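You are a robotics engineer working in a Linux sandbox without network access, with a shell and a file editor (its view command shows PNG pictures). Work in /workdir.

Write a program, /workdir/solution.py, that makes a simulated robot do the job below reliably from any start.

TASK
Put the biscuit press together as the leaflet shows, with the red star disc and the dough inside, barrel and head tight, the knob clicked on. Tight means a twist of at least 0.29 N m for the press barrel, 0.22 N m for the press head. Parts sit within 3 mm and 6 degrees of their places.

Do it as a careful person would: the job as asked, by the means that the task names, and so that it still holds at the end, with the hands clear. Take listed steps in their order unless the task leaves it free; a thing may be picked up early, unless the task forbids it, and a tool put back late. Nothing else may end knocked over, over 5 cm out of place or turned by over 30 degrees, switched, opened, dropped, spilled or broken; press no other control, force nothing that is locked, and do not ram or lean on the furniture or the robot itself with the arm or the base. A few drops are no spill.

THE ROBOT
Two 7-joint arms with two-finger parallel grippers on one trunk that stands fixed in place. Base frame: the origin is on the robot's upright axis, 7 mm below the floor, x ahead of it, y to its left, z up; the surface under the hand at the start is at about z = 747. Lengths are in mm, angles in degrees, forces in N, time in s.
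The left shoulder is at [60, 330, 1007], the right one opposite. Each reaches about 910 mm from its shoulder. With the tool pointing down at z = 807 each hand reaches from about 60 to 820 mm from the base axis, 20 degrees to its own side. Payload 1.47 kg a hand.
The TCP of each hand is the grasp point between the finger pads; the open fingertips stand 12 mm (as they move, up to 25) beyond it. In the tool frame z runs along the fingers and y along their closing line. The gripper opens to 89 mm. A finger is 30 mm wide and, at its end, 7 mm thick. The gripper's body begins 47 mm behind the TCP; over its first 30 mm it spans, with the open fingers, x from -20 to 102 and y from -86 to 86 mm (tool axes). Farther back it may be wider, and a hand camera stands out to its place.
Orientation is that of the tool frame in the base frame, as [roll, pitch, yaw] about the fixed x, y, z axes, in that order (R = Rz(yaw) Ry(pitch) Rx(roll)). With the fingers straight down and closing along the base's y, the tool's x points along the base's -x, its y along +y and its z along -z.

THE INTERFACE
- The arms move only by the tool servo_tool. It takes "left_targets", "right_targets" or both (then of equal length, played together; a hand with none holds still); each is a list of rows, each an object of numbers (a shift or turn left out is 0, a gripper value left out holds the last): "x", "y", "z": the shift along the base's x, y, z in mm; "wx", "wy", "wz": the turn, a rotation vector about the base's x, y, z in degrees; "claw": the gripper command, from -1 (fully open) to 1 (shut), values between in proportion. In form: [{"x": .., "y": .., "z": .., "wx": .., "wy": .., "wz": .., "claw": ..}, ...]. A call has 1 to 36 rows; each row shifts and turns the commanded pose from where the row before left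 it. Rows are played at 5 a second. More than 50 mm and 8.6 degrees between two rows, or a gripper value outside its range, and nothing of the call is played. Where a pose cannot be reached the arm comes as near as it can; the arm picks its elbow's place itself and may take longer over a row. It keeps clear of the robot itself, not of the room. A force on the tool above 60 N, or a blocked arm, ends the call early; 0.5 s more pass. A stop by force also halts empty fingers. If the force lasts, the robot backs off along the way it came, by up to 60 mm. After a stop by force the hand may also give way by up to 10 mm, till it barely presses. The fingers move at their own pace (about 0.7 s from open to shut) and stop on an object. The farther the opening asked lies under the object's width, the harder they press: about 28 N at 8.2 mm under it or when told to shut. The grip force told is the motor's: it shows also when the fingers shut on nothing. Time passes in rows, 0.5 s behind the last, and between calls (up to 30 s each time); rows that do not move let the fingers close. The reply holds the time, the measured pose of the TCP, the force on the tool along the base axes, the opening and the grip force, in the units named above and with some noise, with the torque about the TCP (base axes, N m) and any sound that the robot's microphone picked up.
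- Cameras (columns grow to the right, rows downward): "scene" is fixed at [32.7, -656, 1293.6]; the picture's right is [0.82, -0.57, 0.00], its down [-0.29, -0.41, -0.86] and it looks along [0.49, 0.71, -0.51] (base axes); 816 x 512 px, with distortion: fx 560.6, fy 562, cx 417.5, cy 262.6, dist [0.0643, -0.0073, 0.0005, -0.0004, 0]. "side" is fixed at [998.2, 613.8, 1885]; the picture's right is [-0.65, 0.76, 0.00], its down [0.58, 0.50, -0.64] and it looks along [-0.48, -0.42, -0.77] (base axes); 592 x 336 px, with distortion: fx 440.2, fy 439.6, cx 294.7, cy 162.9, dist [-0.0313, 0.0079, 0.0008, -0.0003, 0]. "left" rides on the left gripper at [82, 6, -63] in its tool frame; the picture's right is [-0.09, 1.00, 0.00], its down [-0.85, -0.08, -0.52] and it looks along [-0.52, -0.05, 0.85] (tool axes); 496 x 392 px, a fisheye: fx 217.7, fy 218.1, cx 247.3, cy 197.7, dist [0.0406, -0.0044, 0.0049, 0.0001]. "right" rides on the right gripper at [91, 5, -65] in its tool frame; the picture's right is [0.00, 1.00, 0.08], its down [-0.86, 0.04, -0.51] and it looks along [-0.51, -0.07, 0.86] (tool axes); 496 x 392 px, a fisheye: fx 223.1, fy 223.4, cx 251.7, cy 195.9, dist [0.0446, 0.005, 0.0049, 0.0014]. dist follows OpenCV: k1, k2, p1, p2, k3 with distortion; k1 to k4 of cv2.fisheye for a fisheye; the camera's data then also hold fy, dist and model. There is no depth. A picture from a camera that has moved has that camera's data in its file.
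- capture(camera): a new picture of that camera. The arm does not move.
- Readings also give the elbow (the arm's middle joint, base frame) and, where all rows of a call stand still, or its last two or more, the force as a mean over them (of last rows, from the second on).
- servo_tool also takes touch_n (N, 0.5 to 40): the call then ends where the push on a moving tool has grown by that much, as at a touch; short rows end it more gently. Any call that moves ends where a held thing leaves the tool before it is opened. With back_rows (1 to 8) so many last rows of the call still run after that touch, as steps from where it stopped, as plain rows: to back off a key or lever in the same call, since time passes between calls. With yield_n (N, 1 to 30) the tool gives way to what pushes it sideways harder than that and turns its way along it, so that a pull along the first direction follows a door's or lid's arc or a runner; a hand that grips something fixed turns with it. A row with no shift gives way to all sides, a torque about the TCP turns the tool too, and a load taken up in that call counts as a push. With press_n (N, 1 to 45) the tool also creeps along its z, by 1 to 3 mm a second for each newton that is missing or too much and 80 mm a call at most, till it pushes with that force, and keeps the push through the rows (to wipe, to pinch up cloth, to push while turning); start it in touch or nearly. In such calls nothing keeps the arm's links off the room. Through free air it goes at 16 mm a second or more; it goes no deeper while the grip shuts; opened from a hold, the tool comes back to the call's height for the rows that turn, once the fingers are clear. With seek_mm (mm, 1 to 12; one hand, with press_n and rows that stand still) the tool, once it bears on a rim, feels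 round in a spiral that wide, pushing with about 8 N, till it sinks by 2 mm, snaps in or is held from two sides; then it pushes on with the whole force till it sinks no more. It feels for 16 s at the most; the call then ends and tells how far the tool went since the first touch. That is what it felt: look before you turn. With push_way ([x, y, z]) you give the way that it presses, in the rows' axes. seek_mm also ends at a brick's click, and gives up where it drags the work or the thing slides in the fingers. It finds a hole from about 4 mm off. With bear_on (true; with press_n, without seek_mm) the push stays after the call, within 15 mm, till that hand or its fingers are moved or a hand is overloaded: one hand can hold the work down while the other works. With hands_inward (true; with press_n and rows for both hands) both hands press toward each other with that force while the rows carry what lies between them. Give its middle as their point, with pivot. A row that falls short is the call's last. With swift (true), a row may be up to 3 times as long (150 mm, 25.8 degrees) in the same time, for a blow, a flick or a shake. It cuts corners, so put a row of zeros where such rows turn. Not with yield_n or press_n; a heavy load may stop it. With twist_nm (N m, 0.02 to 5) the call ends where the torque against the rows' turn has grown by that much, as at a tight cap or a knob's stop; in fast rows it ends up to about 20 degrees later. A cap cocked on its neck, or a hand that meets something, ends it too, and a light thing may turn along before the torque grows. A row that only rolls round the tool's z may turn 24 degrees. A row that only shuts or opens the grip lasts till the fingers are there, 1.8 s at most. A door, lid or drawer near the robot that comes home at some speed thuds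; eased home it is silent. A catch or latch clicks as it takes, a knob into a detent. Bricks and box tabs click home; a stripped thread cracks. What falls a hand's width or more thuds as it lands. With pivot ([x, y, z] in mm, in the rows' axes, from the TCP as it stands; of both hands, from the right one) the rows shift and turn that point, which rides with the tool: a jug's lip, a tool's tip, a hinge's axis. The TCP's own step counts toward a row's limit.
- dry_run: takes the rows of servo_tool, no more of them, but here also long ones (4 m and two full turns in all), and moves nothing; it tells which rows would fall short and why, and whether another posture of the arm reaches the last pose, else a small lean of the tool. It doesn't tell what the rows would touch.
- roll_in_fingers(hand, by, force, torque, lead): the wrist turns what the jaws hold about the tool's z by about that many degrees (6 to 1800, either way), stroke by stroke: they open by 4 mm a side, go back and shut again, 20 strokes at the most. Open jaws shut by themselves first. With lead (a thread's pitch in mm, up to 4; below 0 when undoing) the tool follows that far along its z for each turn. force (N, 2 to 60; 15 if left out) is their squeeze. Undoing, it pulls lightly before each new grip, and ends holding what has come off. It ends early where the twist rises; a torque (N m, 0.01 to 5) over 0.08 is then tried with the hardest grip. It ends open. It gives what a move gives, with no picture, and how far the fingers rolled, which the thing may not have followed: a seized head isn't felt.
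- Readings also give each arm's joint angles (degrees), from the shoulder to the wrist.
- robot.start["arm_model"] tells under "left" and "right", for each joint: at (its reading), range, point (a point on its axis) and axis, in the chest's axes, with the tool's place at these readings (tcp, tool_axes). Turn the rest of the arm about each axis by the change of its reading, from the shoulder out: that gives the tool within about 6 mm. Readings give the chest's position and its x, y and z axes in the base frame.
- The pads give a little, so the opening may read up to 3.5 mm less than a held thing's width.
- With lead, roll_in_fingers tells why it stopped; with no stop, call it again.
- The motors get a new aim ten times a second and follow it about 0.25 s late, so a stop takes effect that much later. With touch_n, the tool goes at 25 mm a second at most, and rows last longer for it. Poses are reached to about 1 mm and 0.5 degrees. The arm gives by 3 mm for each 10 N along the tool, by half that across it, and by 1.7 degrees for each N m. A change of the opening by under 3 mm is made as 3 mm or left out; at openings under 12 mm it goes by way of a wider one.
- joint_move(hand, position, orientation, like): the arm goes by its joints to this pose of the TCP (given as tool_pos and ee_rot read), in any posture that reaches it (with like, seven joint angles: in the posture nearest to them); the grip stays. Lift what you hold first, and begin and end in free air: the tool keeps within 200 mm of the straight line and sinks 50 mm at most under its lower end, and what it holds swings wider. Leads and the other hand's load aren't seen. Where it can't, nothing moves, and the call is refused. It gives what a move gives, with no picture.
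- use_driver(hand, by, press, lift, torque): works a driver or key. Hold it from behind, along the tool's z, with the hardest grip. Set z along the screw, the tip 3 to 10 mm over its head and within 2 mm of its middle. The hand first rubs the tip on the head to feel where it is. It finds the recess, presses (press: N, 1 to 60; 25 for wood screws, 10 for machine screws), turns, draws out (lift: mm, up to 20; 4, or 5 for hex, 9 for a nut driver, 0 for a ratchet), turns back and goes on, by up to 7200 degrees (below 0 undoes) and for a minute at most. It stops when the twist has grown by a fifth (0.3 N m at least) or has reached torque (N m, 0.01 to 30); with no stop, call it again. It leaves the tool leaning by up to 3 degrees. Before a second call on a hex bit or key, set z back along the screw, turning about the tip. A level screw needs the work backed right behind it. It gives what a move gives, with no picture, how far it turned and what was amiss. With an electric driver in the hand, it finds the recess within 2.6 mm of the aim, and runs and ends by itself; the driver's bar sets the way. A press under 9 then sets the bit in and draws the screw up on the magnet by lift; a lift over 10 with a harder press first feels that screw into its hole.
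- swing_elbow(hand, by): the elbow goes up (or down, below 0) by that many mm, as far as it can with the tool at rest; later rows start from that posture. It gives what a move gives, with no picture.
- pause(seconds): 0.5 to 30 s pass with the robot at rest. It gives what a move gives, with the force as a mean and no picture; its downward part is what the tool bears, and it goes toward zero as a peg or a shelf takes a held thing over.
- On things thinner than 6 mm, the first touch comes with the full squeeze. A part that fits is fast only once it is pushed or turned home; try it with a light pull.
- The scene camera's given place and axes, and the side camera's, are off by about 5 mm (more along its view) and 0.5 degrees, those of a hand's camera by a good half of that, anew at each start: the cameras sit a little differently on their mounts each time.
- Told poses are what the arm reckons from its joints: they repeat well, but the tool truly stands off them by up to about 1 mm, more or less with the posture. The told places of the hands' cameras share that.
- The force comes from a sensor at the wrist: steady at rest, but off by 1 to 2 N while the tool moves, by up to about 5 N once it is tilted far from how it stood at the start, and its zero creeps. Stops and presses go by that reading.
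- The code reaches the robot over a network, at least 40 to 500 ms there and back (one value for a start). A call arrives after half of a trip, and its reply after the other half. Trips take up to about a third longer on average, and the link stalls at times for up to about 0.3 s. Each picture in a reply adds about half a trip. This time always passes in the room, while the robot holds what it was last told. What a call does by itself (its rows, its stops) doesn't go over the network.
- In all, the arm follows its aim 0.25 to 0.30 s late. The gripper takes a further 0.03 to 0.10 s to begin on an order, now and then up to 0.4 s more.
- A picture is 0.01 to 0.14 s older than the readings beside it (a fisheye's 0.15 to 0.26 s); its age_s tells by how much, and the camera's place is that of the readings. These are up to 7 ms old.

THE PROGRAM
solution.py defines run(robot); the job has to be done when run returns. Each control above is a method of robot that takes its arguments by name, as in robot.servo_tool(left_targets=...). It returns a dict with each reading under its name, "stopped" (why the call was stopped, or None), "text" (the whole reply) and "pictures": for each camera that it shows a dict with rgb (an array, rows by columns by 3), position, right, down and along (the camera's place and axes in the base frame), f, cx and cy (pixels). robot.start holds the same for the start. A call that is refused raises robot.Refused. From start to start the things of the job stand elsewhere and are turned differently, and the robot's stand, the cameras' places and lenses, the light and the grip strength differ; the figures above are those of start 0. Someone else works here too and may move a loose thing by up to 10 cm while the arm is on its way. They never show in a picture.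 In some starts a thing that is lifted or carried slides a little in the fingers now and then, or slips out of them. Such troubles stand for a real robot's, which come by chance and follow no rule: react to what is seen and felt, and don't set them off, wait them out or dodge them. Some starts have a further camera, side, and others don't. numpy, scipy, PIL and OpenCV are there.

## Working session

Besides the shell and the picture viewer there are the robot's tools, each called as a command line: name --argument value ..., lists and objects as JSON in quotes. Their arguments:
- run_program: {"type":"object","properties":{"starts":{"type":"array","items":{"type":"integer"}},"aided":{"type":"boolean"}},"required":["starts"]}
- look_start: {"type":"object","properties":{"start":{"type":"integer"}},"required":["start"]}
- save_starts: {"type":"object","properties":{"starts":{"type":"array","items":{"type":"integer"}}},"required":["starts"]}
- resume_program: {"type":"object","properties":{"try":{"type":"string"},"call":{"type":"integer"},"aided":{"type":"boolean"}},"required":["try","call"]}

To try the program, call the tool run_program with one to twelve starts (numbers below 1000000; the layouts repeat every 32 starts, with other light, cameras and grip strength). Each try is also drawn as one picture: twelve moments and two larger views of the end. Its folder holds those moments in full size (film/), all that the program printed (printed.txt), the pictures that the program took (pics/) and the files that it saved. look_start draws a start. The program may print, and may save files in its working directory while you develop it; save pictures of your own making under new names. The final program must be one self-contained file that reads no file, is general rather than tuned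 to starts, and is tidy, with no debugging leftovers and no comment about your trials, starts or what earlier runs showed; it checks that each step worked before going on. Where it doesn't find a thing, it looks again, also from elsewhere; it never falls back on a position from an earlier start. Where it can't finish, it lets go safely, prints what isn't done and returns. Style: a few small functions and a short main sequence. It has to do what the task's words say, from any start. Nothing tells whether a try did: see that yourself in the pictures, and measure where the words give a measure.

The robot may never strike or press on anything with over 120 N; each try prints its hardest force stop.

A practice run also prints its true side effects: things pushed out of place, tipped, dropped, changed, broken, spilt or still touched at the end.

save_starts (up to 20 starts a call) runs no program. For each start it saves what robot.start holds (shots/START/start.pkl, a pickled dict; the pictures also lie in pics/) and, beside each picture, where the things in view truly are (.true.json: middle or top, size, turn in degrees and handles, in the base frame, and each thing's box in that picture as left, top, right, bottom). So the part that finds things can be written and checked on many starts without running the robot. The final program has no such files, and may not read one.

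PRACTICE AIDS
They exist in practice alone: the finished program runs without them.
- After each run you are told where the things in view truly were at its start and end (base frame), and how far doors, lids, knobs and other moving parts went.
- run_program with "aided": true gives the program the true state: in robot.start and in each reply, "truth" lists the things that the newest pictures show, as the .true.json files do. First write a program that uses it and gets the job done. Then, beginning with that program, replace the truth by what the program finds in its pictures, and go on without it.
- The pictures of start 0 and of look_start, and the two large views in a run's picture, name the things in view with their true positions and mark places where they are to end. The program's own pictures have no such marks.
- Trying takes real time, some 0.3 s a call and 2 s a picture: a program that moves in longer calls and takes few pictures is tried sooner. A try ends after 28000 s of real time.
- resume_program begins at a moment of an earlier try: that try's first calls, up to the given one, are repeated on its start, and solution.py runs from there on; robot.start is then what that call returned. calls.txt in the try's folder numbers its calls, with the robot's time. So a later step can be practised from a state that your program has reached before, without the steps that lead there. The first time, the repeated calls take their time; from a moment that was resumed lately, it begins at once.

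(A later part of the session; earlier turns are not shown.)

```bash
cd /workdir && cat src/a_geometry.py src/b_vision.py
```

```text
"""Puts the biscuit press together with two arms.

The hand cameras calibrate themselves on the table top and find each part by its
outline. Grasps are chosen by their clearance. The left hand steadies the press
while the right one screws, and holds the rod while the knob is clicked on.
Lengths are in mm and angles in degrees.
"""
from collections import namedtuple
from itertools import combinations, product

import cv2
import numpy as np
from scipy.optimize import least_squares
from scipy.spatial.transform import Rotation

UP = np.array([0.0, 0.0, 1.0])
SIDES = {"left": 1, "right": -1}
STILL = {"z": 0}
RANDOM = np.random.default_rng(0)

# A thing's middle and axis; a hand's TCP and its axes as columns.
Pose = namedtuple("Pose", "at axis")
Tool = namedtuple("Tool", "at axes")
# A way to set a hand, with its openings on the way there and on the thing.
Option = namedtuple("Option", "cost tool openings")


class Setback(Exception):
    """Something went wrong that a new attempt may mend."""


class Unfinished(Exception):
    """A step that could not be done."""


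# ---------------------------------------------------------------- geometry

def length(v):
    return np.linalg.norm(v, axis=-1)


def unit(v):
    return v / (length(v)[..., None] + 1e-9)


def turn(axis, degrees):
    return cv2.Rodrigues(np.radians(degrees) * np.asarray(axis, float))[0]


def heading(azimuth, tilt=90):
    """The direction that is tilted from the vertical toward an azimuth."""
    a, t = np.broadcast_arrays(np.radians(azimuth), np.radians(tilt))
    return np.stack([np.cos(a) * np.sin(t), np.sin(a) * np.sin(t), np.cos(t)], -1)


def angle(a, b):
    return np.degrees(np.arccos(np.clip(a @ b, -1, 1)))


def hand_axes(azimuth, lean=0):
    """Fingers down with the camera toward azimuth; lean lowers the camera's side."""
    return turn(UP, azimuth) @ turn([0, 1, 0], lean) @ np.diag([1.0, -1.0, -1.0])


def shifted(tool, x=0, y=0, z=0):
    """The hand's pose moved along its own axes."""
    return Tool(tool.at + tool.axes @ [x, y, z], tool.axes)


def in_hand(tool, pose):
    """A pose in the tool frame, with the end that is nearer the hand as its top."""
    axis = pose.axis @ tool.axes
    return Pose((pose.at - tool.at) @ tool.axes, axis * -np.sign(axis[2]))


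def in_room(tool, held):
    return Pose(tool.at + tool.axes @ held.at, tool.axes @ held.axis)


def upright(held, at, azimuth):
    """The hand's pose that stands what it holds upright, with its middle at a point."""
    axes = hand_axes(azimuth, np.degrees(np.arctan2(-held.axis[0], -held.axis[2])))
    return Tool(at - axes @ held.at, axes)


def grid(xs, ys, zs):
    return np.stack(np.meshgrid(xs, ys, zs, indexing="ij"), -1).reshape(-1, 3).astype(float)


def fingertip(opening):
    """How far the fingertips stand beyond the TCP."""
    return np.sqrt(55 ** 2 - ((opening - 18) / 2) ** 2) - 29.8


def hand_boxes(opening):
    """The hand as boxes in the tool frame: [box, axis, (low, high)]."""
    tip, pad = fingertip(opening), opening / 2
    finger = np.array([[-15, 15, pad, pad + 7, tip - 10, tip],
                       [-15, 15, pad, pad + 13, tip - 45, tip - 10],
                       [-18, 18, pad + 3, pad + 50, -100, tip - 47]])
    other = finger[:, [0, 1, 3, 2, 4, 5]] * [1, 1, -1, -1, 1, 1]
    body = [[-22, 30, -52, 52, -80, -47], [-37, 37, -52, 52, -150, -80],
            [-56, -35, -16, 16, -115, -80], [-48, 48, -48, 48, -290, -150],
            [30, 100, -18, 18, -95, -62], [100, 112, -18, 18, -95, -76]]
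    return np.r_[finger, other, body].reshape(-1, 3, 2)


def corners(boxes):
    return np.array([list(product(*box)) for box in boxes])


# ------------------------------------------------------------------ shapes

class Round:
    """A part made of drums (radius, bottom, top) along its axis.

    Further rims are (radius, height, facing): they show from the side that is
    tilted so far from the axis, outward. Edges are rows of point, tangent and
    the normals of the two faces that meet there.
    """

    def __init__(self, height, drums, rims=(), bevel=0.0, clear=False):
        self.nominal, self.bevel, self.clear = (height, drums, rims), bevel, clear
        self.resize(1.0)

    def resize(self, scale):
        height, drums, rims = self.nominal
        self.drums = (np.array(drums) - [0, height / 2, height / 2]) * scale
        self.rims = [(r * scale, (z - height / 2) * scale, facing, facing) for r, z, facing in rims]
        for r, bottom, top in self.drums:
            self.rims += [(r - self.bevel, bottom + self.bevel, 180, 0 if self.clear else 90),
                          (r - self.bevel, top - self.bevel, 0, 180 if self.clear else 90)]
        self.radius, self.height = self.drums[:, 0].max(), height * scale

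    def frames(self, axes, toward_eye=(0.6, 0.7, -0.4)):
        across = unit(np.cross(axes, toward_eye))
        return np.stack([np.cross(across, axes), across, axes], -2)

    def edges(self, spacing, eye_distance):
        rows = []
        for r, z, first, second in self.rims:
            around = np.linspace(0, 360, max(8, int(6.3 * r / spacing)), endpoint=False)
            rows.append(np.stack([heading(around) * r + UP * z, heading(around + 90),
                                  heading(around, first), heading(around, second)], 1))
        for r, bottom, top in self.drums:
            flank = r / np.sqrt(max(1 - (r / eye_distance) ** 2, 0.7))
            heights = np.linspace(bottom, top, int((top - bottom - 4) / spacing + 2.5))[1:-1]
            rows += [[[[0, side * flank, z], UP, [1, 0, 0], [1, 0, 0]]]
                     for z in heights for side in (-1, 1)]
        return np.concatenate(rows)

    def surface(self, pose):
        points = [heading(np.linspace(0, 360, int(r) + 4, endpoint=False)) * r * share + UP * z
                  for r, bottom, top in self.drums
                  for z in np.linspace(bottom, top, int((top - bottom) / 7) + 2)
                  for share in ((1, 0.5) if z == top else (1,))]
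        return pose.at + np.concatenate(points) @ self.frames(pose.axis)


class Stack(Round):
    """Round shapes on one axis, each given with the height of its middle."""

    def __init__(self, layers):
        self.drums = np.concatenate([shape.drums + [0, height, height] for shape, height in layers])
        self.rims = [(r, z + height, *facings) for shape, height in layers for r, z, *facings in shape.rims]


class Panel:
    """A rectangle with a level width, which is its axis, that rises at a slope."""

    def __init__(self, width, depth, slope):
        self.width, self.rise = width, heading(0, 90 - slope) * depth

    def frames(self, axes, toward_eye=None):
        return np.stack([np.cross(axes, UP), axes, np.broadcast_to(UP, axes.shape)], -2)

    def edges(self, spacing, eye_distance):
        wide = np.array([0, self.width, 0])
        return np.array([[a * side + b * step, unit(b), UP, UP]
                         for a, b in ((wide, self.rise), (self.rise, wide)) for side in (-0.5, 0.5)
                         for step in np.linspace(-0.47, 0.47, int(length(b) / spacing / 4))])

    def surface(self, pose):
        steps = grid(np.linspace(-0.5, 0.5, 40), np.linspace(-0.5, 0.5, int(self.width / 7)), [0])
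        return pose.at + (steps[:, :1] * self.rise + steps * [0, self.width, 0]) @ self.frames(pose.axis)


# hand: who fetches the part.  seat: its bottom's height in the finished press.
# entry: how far it has to sink past the top of what takes it before it is let go.
# width, grips: where the jaws take it, as (lean of the hand against its axis, distance
# under its top, fingertips beyond that point), best first.  ends: 2 if either may go down.
# rests: (tilt, height of its middle) of the ways it can lie besides standing.
# tint: bounds of log(red / green), log(green / blue) and log(blue / blue around it),
# on the ring mark (radius, height over its middle).
Part = namedtuple("Part", "name hand shape seat entry width grips ends rests tint mark")
ANY = (-9, 9)
GREY, RED = ((-0.2, 0.15), (-0.2, 0.15)), ((0.5, 9), ANY, ANY)
FOOT = Part("foot ring", None, Round(26.8, [(28, 0, 26.8)], [(22.8, 26.8, 0), (15.5, 10.5, -25)]),
            seat=0, entry=0, width=55, grips=((0, 9, 10), (0, 5, 5)), ends=1,
            rests=(), tint=GREY + ((-9, 0.1),), mark=(20, 0))
DISC = Part("star disc", "left", Round(3, [(22.5, 0, 3)]),
            seat=11, entry=-6, width=45, grips=((0, 1.5, 3.5), (0, 1.5, 1)), ends=2,
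            rests=((0, 15.5),), tint=RED, mark=(19.5, 1))
SEAL = Part("sealing ring", "left", Round(4, [(22.5, 0.6, 3.4)], [(18.3, 2, 0)]),
            seat=14, entry=-6, width=45, grips=((0, 2, 4), (0, 2, 1.5)), ends=2,
            rests=((0, 14),), tint=((-9, -0.14), (-9, -0.1), ANY), mark=(20.5, 1))
BARREL = Part("barrel", "left", Round(101.5, [(22.5, 0, 101.5)], [(22.5, 7.5, 90), (22.5, 94, 90)], clear=True),
              seat=18, entry=-3, width=45, grips=((50, 28, 8), (60, 28, 8), (40, 28, 4), (60, 45, 5), (0, 10, 10)),
              ends=2, rests=((90, 22.5),), tint=((-0.2, 0.05), (-0.2, 0.05), (0.15, 9)), mark=(8, 0))
DOUGH = Part("dough", "left", Round(53, [(17.5, 0, 53)], bevel=0.8),
             seat=14, entry=12, width=35, grips=((0, 8, 10), (50, 16, 4), (60, 16, 4), (25, 10, 8)), ends=2,
             rests=((90, 17.5),), tint=((0, 0.25), (0.2, 0.9), ANY), mark=(8, 0))
PLUNGER = Part("plunger", "right", Round(102.5, [(19.1, 0, 11), (4.3, 11, 102.5)], bevel=0.2),
               seat=67, entry=12, width=8.6, grips=((0, 9, 10), (60, 52, 1), (25, 12, 8), (60, 52, -2)), ends=1,
               rests=((99, 12.3),), tint=GREY + ((0, 9),), mark=(12, -44))
HEAD = Part("head", "right", Round(17.3, [(27.6, 0, 17.3)], [(4.6, 17, 0)] * 3),
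            seat=107.5, entry=40, width=55, grips=((0, 8, 5), (0, 6, 3)), ends=1,
            rests=((25, 19),), tint=GREY + (ANY,), mark=(16, 8))
COLLAR = Part("collar", "right", Round(15.3, [(10.8, 0, 15.3)], [(4.6, 15.3, 0)], bevel=0.2),
              seat=125, entry=20, width=21, grips=((0, 7, 4), (0, 5, 3), (55, 8, -1)), ends=2,
              rests=((90, 10.8),), tint=GREY + ((-9, -0.2),), mark=(4, 0))
KNOB = Part("knob", "right", Round(28, [(19.3, 14.5, 26)], [(9.7, 0, 125)], bevel=0.5),
            seat=159.5, entry=6, width=38, grips=((0, 7, 8), (15, 7, 6), (30, 7, 4)), ends=1,
            rests=((59, 15.8),), tint=RED, mark=(8, 7))
ROD = PLUNGER._replace(name="rod", shape=Round(24, [(4.3, 0, 24)], bevel=0.4), seat=145.5)
PRESS = FOOT._replace(name="press", tint=(ANY,) * 3)

# The most telling parts are looked for first.
PARTS = DISC, KNOB, SEAL, DOUGH, FOOT, HEAD, COLLAR, PLUNGER, BARREL
ROUGH_TABLE, BOARD_HEIGHT, LEAFLET_HEIGHT = 747, 15, 136.5
BOARDS = [Panel(183 * scale, 260 * scale, 0) for scale in (0.965, 1, 1.035)]
LEAFLET = Panel(420, 297, 60)
SEEN = 0.35
PROBES = np.r_[[UP * 0], heading(np.arange(0, 360, 60)) * 1.5, heading(np.arange(30, 390, 45)) * 3]

# The left hand's poses for a survey: x, y, height, the camera's azimuth and a lean about y.
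SURVEY = ((450, 370, 240, 90, 0), (500, 130, 240, 90, 0), (540, 280, 240, 0, 0), (500, 130, 240, -90, 0),
          (450, 420, 240, -90, 0), (640, 380, 320, -90, -25), (600, 130, 320, -60, -30), (620, 280, 320, 90, -15))


# ------------------------------------------------------------------ vision

def blur(image, sigma):
    return cv2.GaussianBlur(image, (0, 0), sigma) if sigma else image


def sample(image, u, v):
    return cv2.remap(image, u, v, cv2.INTER_LINEAR)


class View:
    """A picture of a hand camera, with the pose that the hand had."""

    def __init__(self, picture, hand, tool, opening):
        self.picture, self.hand, self.tool, self.white = picture, hand, tool, 0
        self.rgb = np.asarray(picture["rgb"], np.float32)
        self.eye = np.array(picture["position"], float)
        self.axes = np.array([picture[k] for k in ("right", "down", "along")], float)
        rows, columns = np.indices(self.rgb.shape[:2])
        self.free = (np.hypot(columns - picture["cx"], rows - picture["cy"]) < 240).astype(np.float32)
        for box in corners(hand_boxes(opening)[:7]):
            self.hide(tool.at + box @ tool.axes.T)
        self.fields = {}

    def correct(self, error, white):
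        """Applies the camera's mounting error (shift and turn in the tool frame) and colour cast."""
        self.white = white
        self.eye = self.eye + self.tool.axes @ error[:3]
        self.axes = self.axes @ turn(self.tool.axes @ error[3:], 1).T

    def lens(self, x, y, z):
        p = self.picture
        off = np.sqrt(x * x + y * y) + 1e-6
        theta = np.arctan2(off, z)
        k1, k2, k3, k4 = map(float, p["dist"])
        t = theta * theta
        gain = theta / off * (1 + t * (k1 + t * (k2 + t * (k3 + t * k4))))
        return x * gain * float(p["f"]) + float(p["cx"]), y * gain * float(p["fy"]) + float(p["cy"])

    def pixels(self, points):
        return self.lens(*np.moveaxis((points - self.eye) @ self.axes.T, -1, 0).astype(np.float32))

    def hide(self, points):
        outline = cv2.convexHull(np.stack(self.pixels(points), -1).astype(np.int32))
        cv2.fillConvexPoly(self.free, outline, 0)
        cv2.polylines(self.free, [outline], True, 0, 5)
        self.fields = {}

    def field(self, sigma):
        """Edge strength against its surroundings, at twice the edge's angle, and the mask."""
        if sigma not in self.fields:
            smooth = blur(self.rgb, 0.7)
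            gx, gy = cv2.Scharr(smooth, -1, 1, 0) / 32, cv2.Scharr(smooth, -1, 0, 1) / 32
            size = np.sqrt((gx * gx + gy * gy).sum(2)) + 1e-3
            weight = self.free / (size * (blur(size, 2.5) + np.median(size) + 0.3))
            layers = (gy * gy - gx * gx).sum(2) * weight, -2 * (gx * gy).sum(2) * weight, self.free
            self.fields[sigma] = blur(np.dstack(layers), sigma)
        return self.fields[sigma]

    def match(self, shape, poses, spacing, sigma):
        """For each pose, the summed support of its visible edges, and their weight."""
        toward_eye = self.eye - poses.at
        frames = shape.frames(poses.axis, toward_eye)
        eye = np.einsum("nij,nj->ni", frames, toward_eye).astype(np.float32)
        edges = shape.edges(spacing, np.median(length(eye[:, :2])) + 1).astype(np.float32)
        at, along, first, second = edges.transpose(1, 0, 2)
        seen = (eye @ first.T >= (at * first).sum(1)) | (eye @ second.T >= (at * second).sum(1))
        basis = (frames @ self.axes.T).transpose(2, 0, 1).astype(np.float32, order="C")
        points = basis @ at.T - (self.axes @ toward_eye.T).astype(np.float32)[..., None]
        u, v = self.lens(*points)
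        du, dv = np.subtract(self.lens(*(points + basis @ along.T * 0.3)), (u, v))
        found = sample(self.field(sigma), u, v)
        step = np.sqrt(du * du + dv * dv) + 1e-6
        support = (found[..., 0] * (du * du - dv * dv) + found[..., 1] * 2 * du * dv) / step
        return (support * seen).sum(1), (found[..., 2] * step * seen).sum(1)

    def sees(self, points):
        u, v = self.pixels(points)
        rows, columns = self.free.shape
        inside = (u > 0) & (v > 0) & (u < columns - 1) & (v < rows - 1)
        return inside & (self.free[(v * inside).astype(int), (u * inside).astype(int)] > 0)

    def colours(self, points):
        """White-balanced log colours at a table of points, masked where unseen."""
        logs = np.log(sample(blur(self.rgb, 0.7), *self.pixels(points)) + 4) - self.white
        return np.ma.array(logs, mask=np.repeat(~self.sees(points)[..., None], 3, -1))

    def features(self, height):
        """Rays to marks on the table, and their descriptors as seen from straight above."""
        steps = np.arange(-480, 480, 1.3)
        plane = grid(self.eye[0] + steps, self.eye[1] + steps, [height]).reshape(len(steps), -1, 3)
        grey = np.log(self.rgb.mean(2) + 8)
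        grey = np.clip(128 + 250 * (grey - blur(grey, 12)), 0, 255).astype(np.uint8)
        flat = cv2.remap(grey, *self.pixels(plane), cv2.INTER_CUBIC)
        sift = cv2.SIFT_create(1200, contrastThreshold=0.02, enable_precise_upscale=True)
        mask = cv2.erode(self.sees(plane).astype(np.uint8), np.ones((13, 13)))
        marks = list({mark.pt: mark for mark in sift.detect(flat, mask)}.values())
        for mark in marks:
            mark.angle = 0
        marks, descriptors = sift.compute(flat, marks)
        offsets = np.array([mark.pt[::-1] for mark in marks]) * 1.3 + steps[0]
        return unit(np.c_[offsets, np.full(len(marks), height - self.eye[2])]), descriptors


def calibrate(views, rough_height):
    """The table's height and both cameras' mounting errors, from marks seen twice."""
    marks = [view.features(rough_height) for view in views]
    pairs = [((i, j), (marks[i][0][best.queryIdx], marks[j][0][best.trainIdx]))
             for i, j in combinations(range(len(views)), 2)
             for best, second in cv2.BFMatcher().knnMatch(marks[i][1], marks[j][1], k=2)
             if best.distance < 0.7 * second.distance]
    which, rays = map(np.array, zip(*pairs))
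    eyes, tools = np.array([v.eye for v in views]), np.array([v.tool.axes for v in views])
    hands = [int(view.hand == "right") for view in views]

    def sights(x, used):
        shift, twist = np.einsum("vij,vkj->kvi", tools, x[:12].reshape(2, 2, 3)[hands])
        return (eyes + shift)[which[used]], rays[used] + np.cross(np.radians(twist)[which[used]], rays[used])

    def crossings(x, used):
        eye, ray = sights(x, used)
        normal, base = np.cross(ray[:, 0], ray[:, 1]), eye[:, 1] - eye[:, 0]
        reach = (np.cross(base, ray[:, 1]) * normal).sum(1) / length(normal) ** 2
        return (base * unit(normal)).sum(1), eye[:, 0, 2] + ray[:, 0, 2] * reach

    def misses(x, used):
        eye, ray = sights(x, used)
        hit = eye + ray * ((x[12] - eye[..., 2]) / ray[..., 2])[..., None]
        return (hit[:, 0, :2] - hit[:, 1, :2]).ravel()

    def solve(residuals, x):
        prior = np.r_[np.tile([0.3, 0.3, 0.3, 3, 3, 3], 2), 0]
        return least_squares(lambda y: np.r_[residuals(y), y * prior], x, loss="cauchy").x

    used = np.flatnonzero(length(np.cross(rays[:, 0], rays[:, 1])) > 0.25)
    gaps, heights = crossings(np.zeros(13), used)
    used = used[(abs(gaps) < 12) & (abs(heights - rough_height) < 45)]
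    x = solve(lambda y: crossings(y, used)[0], np.zeros(13))
    heights = crossings(x, used)[1]
    x[12] = max(rough_height + np.arange(-30, 30, 0.5), key=lambda z: (
        (abs(heights - z) < 2).sum() + 0.7 * (abs(heights - z - BOARD_HEIGHT) < 2).sum()))
    used = used[abs(heights - x[12]) < 4]
    x = solve(lambda y: misses(y, used), x)
    return x[12], {"left": x[:6], "right": x[6:12]}


def support(shape, poses, views, spacing=4, sigma=0):
    """How well the pictures show a shape's outline in each of many poses."""
    total, weight = np.zeros((2, len(poses.at)))
    in_all_views = isinstance(shape, Panel) or np.ptp(poses.at, axis=0).max() < 60 and len(views) < 3
    for view in views:
        distance = length(poses.at - view.eye)
        near = np.flatnonzero((view.sees(poses.at) & (distance < 520)) | in_all_views)
        for start in range(0, len(near), 1000):
            some = near[start:start + 1000]
            found, count = view.match(shape, Pose(poses.at[some], poses.axis[some]), spacing, sigma)
            total[some] += found * spacing * 300 / distance[some]
            weight[some] += count * spacing * 300 / distance[some]
    return total / (weight + 50)


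def refine(shape, poses, views, shift, tilt, rounds=10, tries=120, spacing=3):
    """Improves poses by a shrinking random search; shift and tilt are its first spreads."""
    at, axis = np.atleast_2d(poses.at), np.atleast_2d(poses.axis)
    pixel = min(length(at - view.eye).mean() / view.picture["f"] for view in views)
    each = np.arange(len(at))
    for spread in 0.7 ** np.arange(rounds):
        noise = RANDOM.normal(size=(2, len(at), tries, 3)) * np.linspace(0, spread * 1.5, tries)[:, None]
        at, axis = at[:, None] + noise[0] * shift, unit(axis[:, None] + noise[1] * np.radians(tilt))
        sigma = min(round(spread * np.max(shift) / min(pixel, 1.5) * 0.7), 3)
        scores = support(shape, Pose(at.reshape(-1, 3), axis.reshape(-1, 3)), views, spacing, sigma)
        best = scores.reshape(-1, tries).argmax(1)
        at, axis = at[each, best], axis[each, best]
    return Pose(at, axis), support(shape, Pose(at, axis), views, 2)


def peaks(poses, scores, count, apart=12):
    """The best poses that do not lie in the same place, and their scores."""
    order, chosen = np.argsort(-scores)[:4000], []
    while len(order) and len(chosen) < count:
        chosen.append(order[0])
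        order = order[length(poses.at[order] - poses.at[order[0]]) > apart]
    return Pose(poses.at[chosen], poses.axis[chosen]), scores[chosen]


def every_pose(places, axes):
    return Pose(np.repeat(places, len(axes), 0), np.tile(axes, (len(places), 1)))


def tints(part, poses, views):
    ring = heading(np.arange(0, 360, 30))
    on = poses.at[:, None] + (ring * part.mark[0] + UP * part.mark[1]) @ part.shape.frames(poses.axis)
    around = on.mean(1, keepdims=True) + ring * (part.shape.radius + 22)
    seen = []
    for view in views:
        colour, ground = (np.ma.median(view.colours(points), 1) for points in (on, around))
        seen.append(np.ma.column_stack([-np.diff(colour), colour[:, 2] - ground[:, 2]]))
    return np.ma.median(np.ma.stack(seen), 0).filled(0)


def off_colour(part, poses, views):
    tint = tints(part, poses, views)
    return abs(tint - np.clip(tint, *np.transpose(part.tint))).sum(1)


def off_balance(part, poses):
    """A penalty for tilts at which the part cannot rest."""
    tilts = angle(poses.axis, UP)[:, None] - ([0] + [tilt for tilt, _ in part.rests])
    return np.maximum(abs(tilts).min(1) - 13, 0) / 40


def best_fit(shape, guess, views, shift, tilt):
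    """The best (score, pose) near a guess."""
    poses, scores = refine(shape, every_pose([guess.at], [guess.axis] * 3), views, shift, tilt)
    return scores.max(), Pose(poses.at[scores.argmax()], poses.axis[scores.argmax()])


def confirm(part, guess, views, spread=2.5):
    """The part's exact pose near a guess, upright if in doubt, or None if it is not there."""
    score, pose = best_fit(part.shape, guess, views, spread, 2 * spread)
    if abs(guess.axis[2]) > 0.8:
        upright_score, upright_pose = best_fit(part.shape, Pose(guess.at, UP), views, spread, 0)
        if upright_score > 0.94 * score:
            score, pose = upright_score, upright_pose
    return pose if score > SEEN else None


def search(part, places, views):
    """The best (score, pose) of a part that rests at one of these places on the table or a board."""
    shape, sets = part.shape, []
    for ground, (tilt, middle) in product((0, BOARD_HEIGHT), ((0, shape.height / 2),) + part.rests):
        turns = np.arange(0, 360 / part.ends if tilt else 1, 12 if shape.height > 60 else 24)
        sets.append(every_pose(places + UP * (ground + middle), heading(turns, tilt)))
    poses = Pose(*map(np.concatenate, zip(*sets)))
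    poses, scores = peaks(poses, support(shape, poses, views, max(4, shape.radius / 2.2), 2), 400, 5)
    poses, _ = peaks(poses, scores - off_colour(part, poses, views), 40, 9)
    poses, scores = refine(shape, poses, views, 4, 8, 6, 40, 4)
    poses, _ = peaks(poses, scores - 2 * off_colour(part, poses, views) - off_balance(part, poses), 4, 5)
    poses, scores = refine(shape, poses, views, 2, 5, 7)
    scores -= 2 * off_colour(part, poses, views) + off_balance(part, poses)
    return scores.max(), Pose(poses.at[scores.argmax()], poses.axis[scores.argmax()])


def find_panel(panels, places, azimuths, views):
    """Which of some panels the pictures show, and its pose."""
    poses, found = every_pose(places, heading(azimuths)), []
    poses, _ = peaks(poses, support(panels[len(panels) // 2], poses, views, 10, 3), 10)
    for panel in panels:
        fits, scores = refine(panel, poses, views, [5, 5, 0], [2, 2, 0], 6, 40)
        found += [(score, panel, Pose(at, axis)) for score, at, axis in zip(scores, *fits)]
    return max(found, key=lambda entry: entry[0])[1:]


def colour_cast(points, views):
    """The mean tint of a grey surface."""
    colours = np.ma.concatenate([view.colours(points[None])[0] for view in views])
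    return np.ma.median(colours - colours[:, 1:2], 0).data
```

```bash
cd /workdir && cat src/c_scene.py src/d_arm.py
```

```text
# ------------------------------------------------------------------- scene

class Scene:
    """What the cameras have shown: the table, the fixtures, the loose parts and the press."""

    def __init__(self, views):
        own = {hand: [view for view in views if view.hand == hand] for hand in SIDES}
        self.table, self.errors = calibrate(views, ROUGH_TABLE)
        self.whites = {hand: colour_cast(self.area(420, 800, -500, 500), own[hand]) for hand in SIDES}
        self.adjust(views)
        self.leaflet = find_panel([LEAFLET], self.area(600, 980, -350, 400, LEAFLET_HEIGHT),
                                  np.arange(65, 116, 2.5), views)[1]
        boards = [find_panel(BOARDS, self.area(320, 750, 60, 560, BOARD_HEIGHT) * [1, side, 1],
                             np.arange(30, 151, 4), own[hand]) for hand, side in SIDES.items()]
        self.boards = [pose for _, pose in boards]
        self.loose, self.built, self.press, self.raised = {}, [], None, 0
        for part in PARTS:
            self.search(part, own.get(part.hand, views))
        self.resize(max(np.arange(0.94, 1.06, 0.01), key=lambda scale: self.agreement(scale, views)))
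        self.fixtures = [panel.surface(pose) for panel, pose in boards + [(LEAFLET, self.leaflet)]]
        self.fixtures += self.rack()

    def area(self, near, far, right, left, height=0, step=10):
        return grid(np.arange(near, far, step), np.arange(right, left, step), [self.table + height])

    def adjust(self, views):
        for view in views:
            view.correct(self.errors[view.hand], self.whites[view.hand])
        return views

    def resize(self, scale):
        self.scale = scale
        for part in PARTS + (ROD,):
            part.shape.resize(scale)

    def agreement(self, scale, views):
        self.resize(scale)
        return sum(refine(part.shape, pose, views, 0.7, 1, 4, 60)[1][0] for part, pose in self.loose.items())

    def rack(self):
        """The other two discs, and the bars under the discs and the sealing ring."""
        row, disc, seal = self.boards[0].axis, self.loose[DISC].at, self.loose[SEAL].at
        bar = np.outer(np.arange(-30, 31, 3), row) - UP * 4
        return [DISC.shape.surface(Pose(disc + row * gap, UP)) for gap in (-58, 58)] + [disc + bar, seal + bar]

    def search(self, part, views):
        """Looks for a part all over the table, and tells how well it was seen."""
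        places = self.area(230, 880, self.boards[1].at[1] - 300, self.boards[0].at[1] + 300, step=6)
        local = (places - self.leaflet.at) @ LEAFLET.frames(self.leaflet.axis).T
        places = places[(local[:, 0] < -75) | (abs(local[:, 1]) > LEAFLET.width / 2)]
        for other, pose in self.loose.items():
            places = places[(length((places - pose.at)[:, :2]) > 25) | (other is part)]
        score, self.loose[part] = search(part, places, views)
        return score

    def seat(self, part):
        """A part's pose in the press."""
        height = part.seat * self.scale + part.shape.height / 2
        return Pose(self.press + UP * (height + self.raised * (part in (PLUNGER, ROD, KNOB))), UP)

    def top(self, part):
        return self.seat(part).at + UP * part.shape.height / 2

    def obstacles(self, *ignored):
        things = list(self.loose.items()) + [(part, self.seat(part)) for part in self.built]
        return self.fixtures + [part.shape.surface(pose) for part, pose in things if part not in ignored]

    def gaps(self, tool, openings, obstacles):
        """The hand's distances from the table, from the unseen room at the side and from each obstacle."""
        boxes = np.concatenate([hand_boxes(opening) for opening in openings])
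        hull = tool.at + corners(boxes) @ tool.axes.T
        gaps = [hull[..., 2].min() - self.table, self.boards[0].at[1] + 280 - hull[..., 1].max()]
        for points in obstacles:
            local = (points - tool.at) @ tool.axes
            local = local[(abs(local - [28, 0, -130]) < [115, 125, 190]).all(1), None]
            gaps.append(np.maximum(boxes[..., 0] - local, local - boxes[..., 1]).max(2).min(initial=30))
        return np.array(gaps)

    def choose(self, arm, options, *ignored, margin=-1):
        """The roomiest of some options that the arm can reach, if any."""
        obstacles, ranked = self.obstacles(*ignored), []
        for option in options:
            gaps = self.gaps(option.tool, option.openings, obstacles) - margin
            if gaps.min() > 0:
                ranked.append(option._replace(cost=option.cost + 10 * np.exp(-gaps / 2.5).sum()))
        ranked.sort(key=lambda option: option.cost)
        return next((option for option in ranked if arm.posture(option.tool) is not None), None)


# --------------------------------------------------------------------- arm

def claw(opening):
    return {"claw": float(1 - 2 * np.clip(opening, 0, 89) / 89)}


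class Arm:
    """One arm with its gripper and camera. Both arms share the latest readings."""

    def __init__(self, robot, hand, readings):
        self.robot, self.hand, self.side, self.readings = robot, hand, SIDES[hand], readings
        self.model = {key: np.array(value, float) for key, value in robot.start["arm_model"][hand].items()}
        self.chest = np.array(robot.start["chest position"], float)
        self.shoulder = self.chest + self.model["point"][0]
        self.lens = (robot.start["pictures"][hand]["position"] - self.tool.at) @ self.tool.axes
        self.part = self.held = self.taken_at = None

    def read(self, name):
        return np.array(self.readings[f"{self.hand}_{name}"], float)

    @property
    def tool(self):
        return Tool(self.read("tool_pos"), Rotation.from_euler("xyz", self.read("ee_rot"), True).as_matrix())

    def forward(self, joints):
        """The hand's pose at these joint angles, and the joints' points and axes."""
        turned, moved, points, axes = np.eye(3), self.chest, [], []
        for point, axis, change in zip(self.model["point"], unit(self.model["axis"]), joints - self.model["at"]):
            points.append(moved + turned @ point)
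            axes.append(turned @ axis)
            turned = turned @ turn(axis, change)
            moved = points[-1] - turned @ point
        tool = Tool(moved + turned @ self.model["tcp"], turned @ self.model["tool_axes"].T)
        return tool, np.array(points), np.array(axes)

    def posture(self, goal):
        """Joint angles for a pose, with the elbow up and well inside their ranges, or None."""
        wrist = shifted(goal, z=-247).at - self.shoulder
        facing = np.degrees(np.arctan2(wrist[1], wrist[0]))
        camera = np.degrees(np.arctan2(goal.axes[1, 0] + goal.axes[0, 1], goal.axes[0, 0] - goal.axes[1, 1]))
        sense = self.model["axis"][0, 2]
        joints = np.array([sense * facing, 10, 0, 80, 0, 70, sense * ((facing - camera + 180) % 360 - 180)])
        for step in range(40):
            tool, points, axes = self.forward(joints)
            error = np.r_[(goal.at - tool.at) / 300, cv2.Rodrigues(goal.axes @ tool.axes.T)[0][:, 0]]
            if step >= 25 and abs(error).max() < 1e-3:
                return joints
            slopes = np.r_[np.cross(axes, tool.at - points).T / 300, axes.T]
            inverse = slopes.T @ np.linalg.inv(slopes @ slopes.T + 1e-3 * np.eye(6))
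            elbow_up = (np.eye(7) - inverse @ slopes)[:, 2] * -joints[2] / 2
            change = np.degrees(inverse @ error) + elbow_up * (step < 25)
            joints = np.clip(joints + change * 25 / max(abs(change).max(), 25), *(self.model["range"] + [12, -12]).T)
        return None

    def call(self, control, **arguments):
        """Runs a control and tells whether it was stopped."""
        reply = control(**arguments)
        self.readings.update(reply)
        if self.part and "left the tool" in (reply["stopped"] or ""):
            self.part = None
            raise Setback("it slipped from the fingers")
        return bool(reply["stopped"])

    def play(self, rows, **options):
        return self.call(self.robot.servo_tool, **{f"{self.hand}_targets": rows}, **options)

    def move(self, *points, step=48, **options):
        """Goes straight from point to point, in rows no longer than step."""
        rows = []
        for way in np.diff([self.tool.at, *points], axis=0):
            count = int(length(way) / step) + 1
            rows += [dict(zip("xyz", map(float, way / count)))] * count + [STILL]
        stopped = any(self.play(rows[start:start + 36], **options) for start in range(0, len(rows), 36))
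        if stopped and not options:
            raise Setback("the hand met something on its way")
        return stopped

    def feel(self, at, force=2.5):
        """Goes slowly to a point, and tells whether it touched something before."""
        return self.move(at, step=3, touch_n=force)

    def jaws(self, opening):
        if opening < 89 or self.read("opening") < 88:
            self.play([claw(opening), STILL])

    def grip(self, width, soft=False):
        """Shuts the jaws, and tells whether they hold something of that width."""
        for opening in width - np.array([3.5, 6.5]) if soft else [0]:
            self.jaws(opening)
            if self.read("gripper_force") > 1.5:
                return -8 < self.read("opening") - width < 4
        return False

    def release(self, back=50):
        self.part = None
        self.jaws(self.read("opening") + 13)
        self.move(shifted(self.tool, z=-back).at, step=25)

    def swing(self, goal):
        joints = self.posture(goal)
        turns = Rotation.from_matrix(goal.axes).as_euler("xyz", True)
        like = {} if joints is None else {"like": joints.tolist()}
        try:
            self.call(self.robot.joint_move, hand=self.hand, position=goal.at.tolist(), orientation=turns.tolist(), **like)
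        except self.robot.Refused as refusal:
            raise Setback(f"the arm cannot go there ({refusal})") from None

    def overhead(self, at):
        """A point in free air over this one, drawn in to where the arm reaches easily."""
        out = (at - self.shoulder) * [1, 1, 0]
        x, y, _ = self.shoulder + unit(out) * np.clip(length(out), 320, 590)
        return np.array([min(x, 580), y, max(at[2], ROUGH_TABLE + 285)])

    def travel(self, goal):
        """Goes to a pose from above: directly if it is a short shift, else by way of free air."""
        start = self.tool
        if length((goal.at - start.at)[:2]) > 130 or abs(goal.axes - start.axes).max() > 0.3:
            self.move(self.overhead(start.at))
            self.swing(Tool(self.overhead(goal.at), goal.axes))
        self.face(goal.axes)
        drop = self.tool.at[2] - goal.at[2]
        self.move(self.tool.at - UP * drop if drop < 0 else goal.at + UP * min(drop, 90), goal.at)

    def face(self, axes):
        way = Rotation.from_matrix(axes @ self.tool.axes.T).as_rotvec(True)
        count = int(length(way) / 6) + 1
        if length(way) > 0.4:
            self.play([dict(zip(("wx", "wy", "wz"), map(float, way / count)))] * count + [STILL])

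    def park(self):
        self.travel(Tool(np.array([380, self.side * 380, ROUGH_TABLE + 330]), hand_axes(0)))

    def look(self):
        self.call(self.robot.pause, seconds=0.5)
        picture = self.robot.capture(camera=self.hand)["pictures"][self.hand]
        return View(picture, self.hand, self.tool, self.read("opening"))

    def survey(self):
        """Pictures of this arm's half of the table from all round."""
        views = []
        for x, y, height, azimuth, lean in SURVEY:
            axes = turn([0, 1, 0], lean) @ hand_axes(self.side * azimuth)
            self.swing(Tool(np.array([x, self.side * y, ROUGH_TABLE + height], float), axes))
            views.append(self.look())
        return views
```

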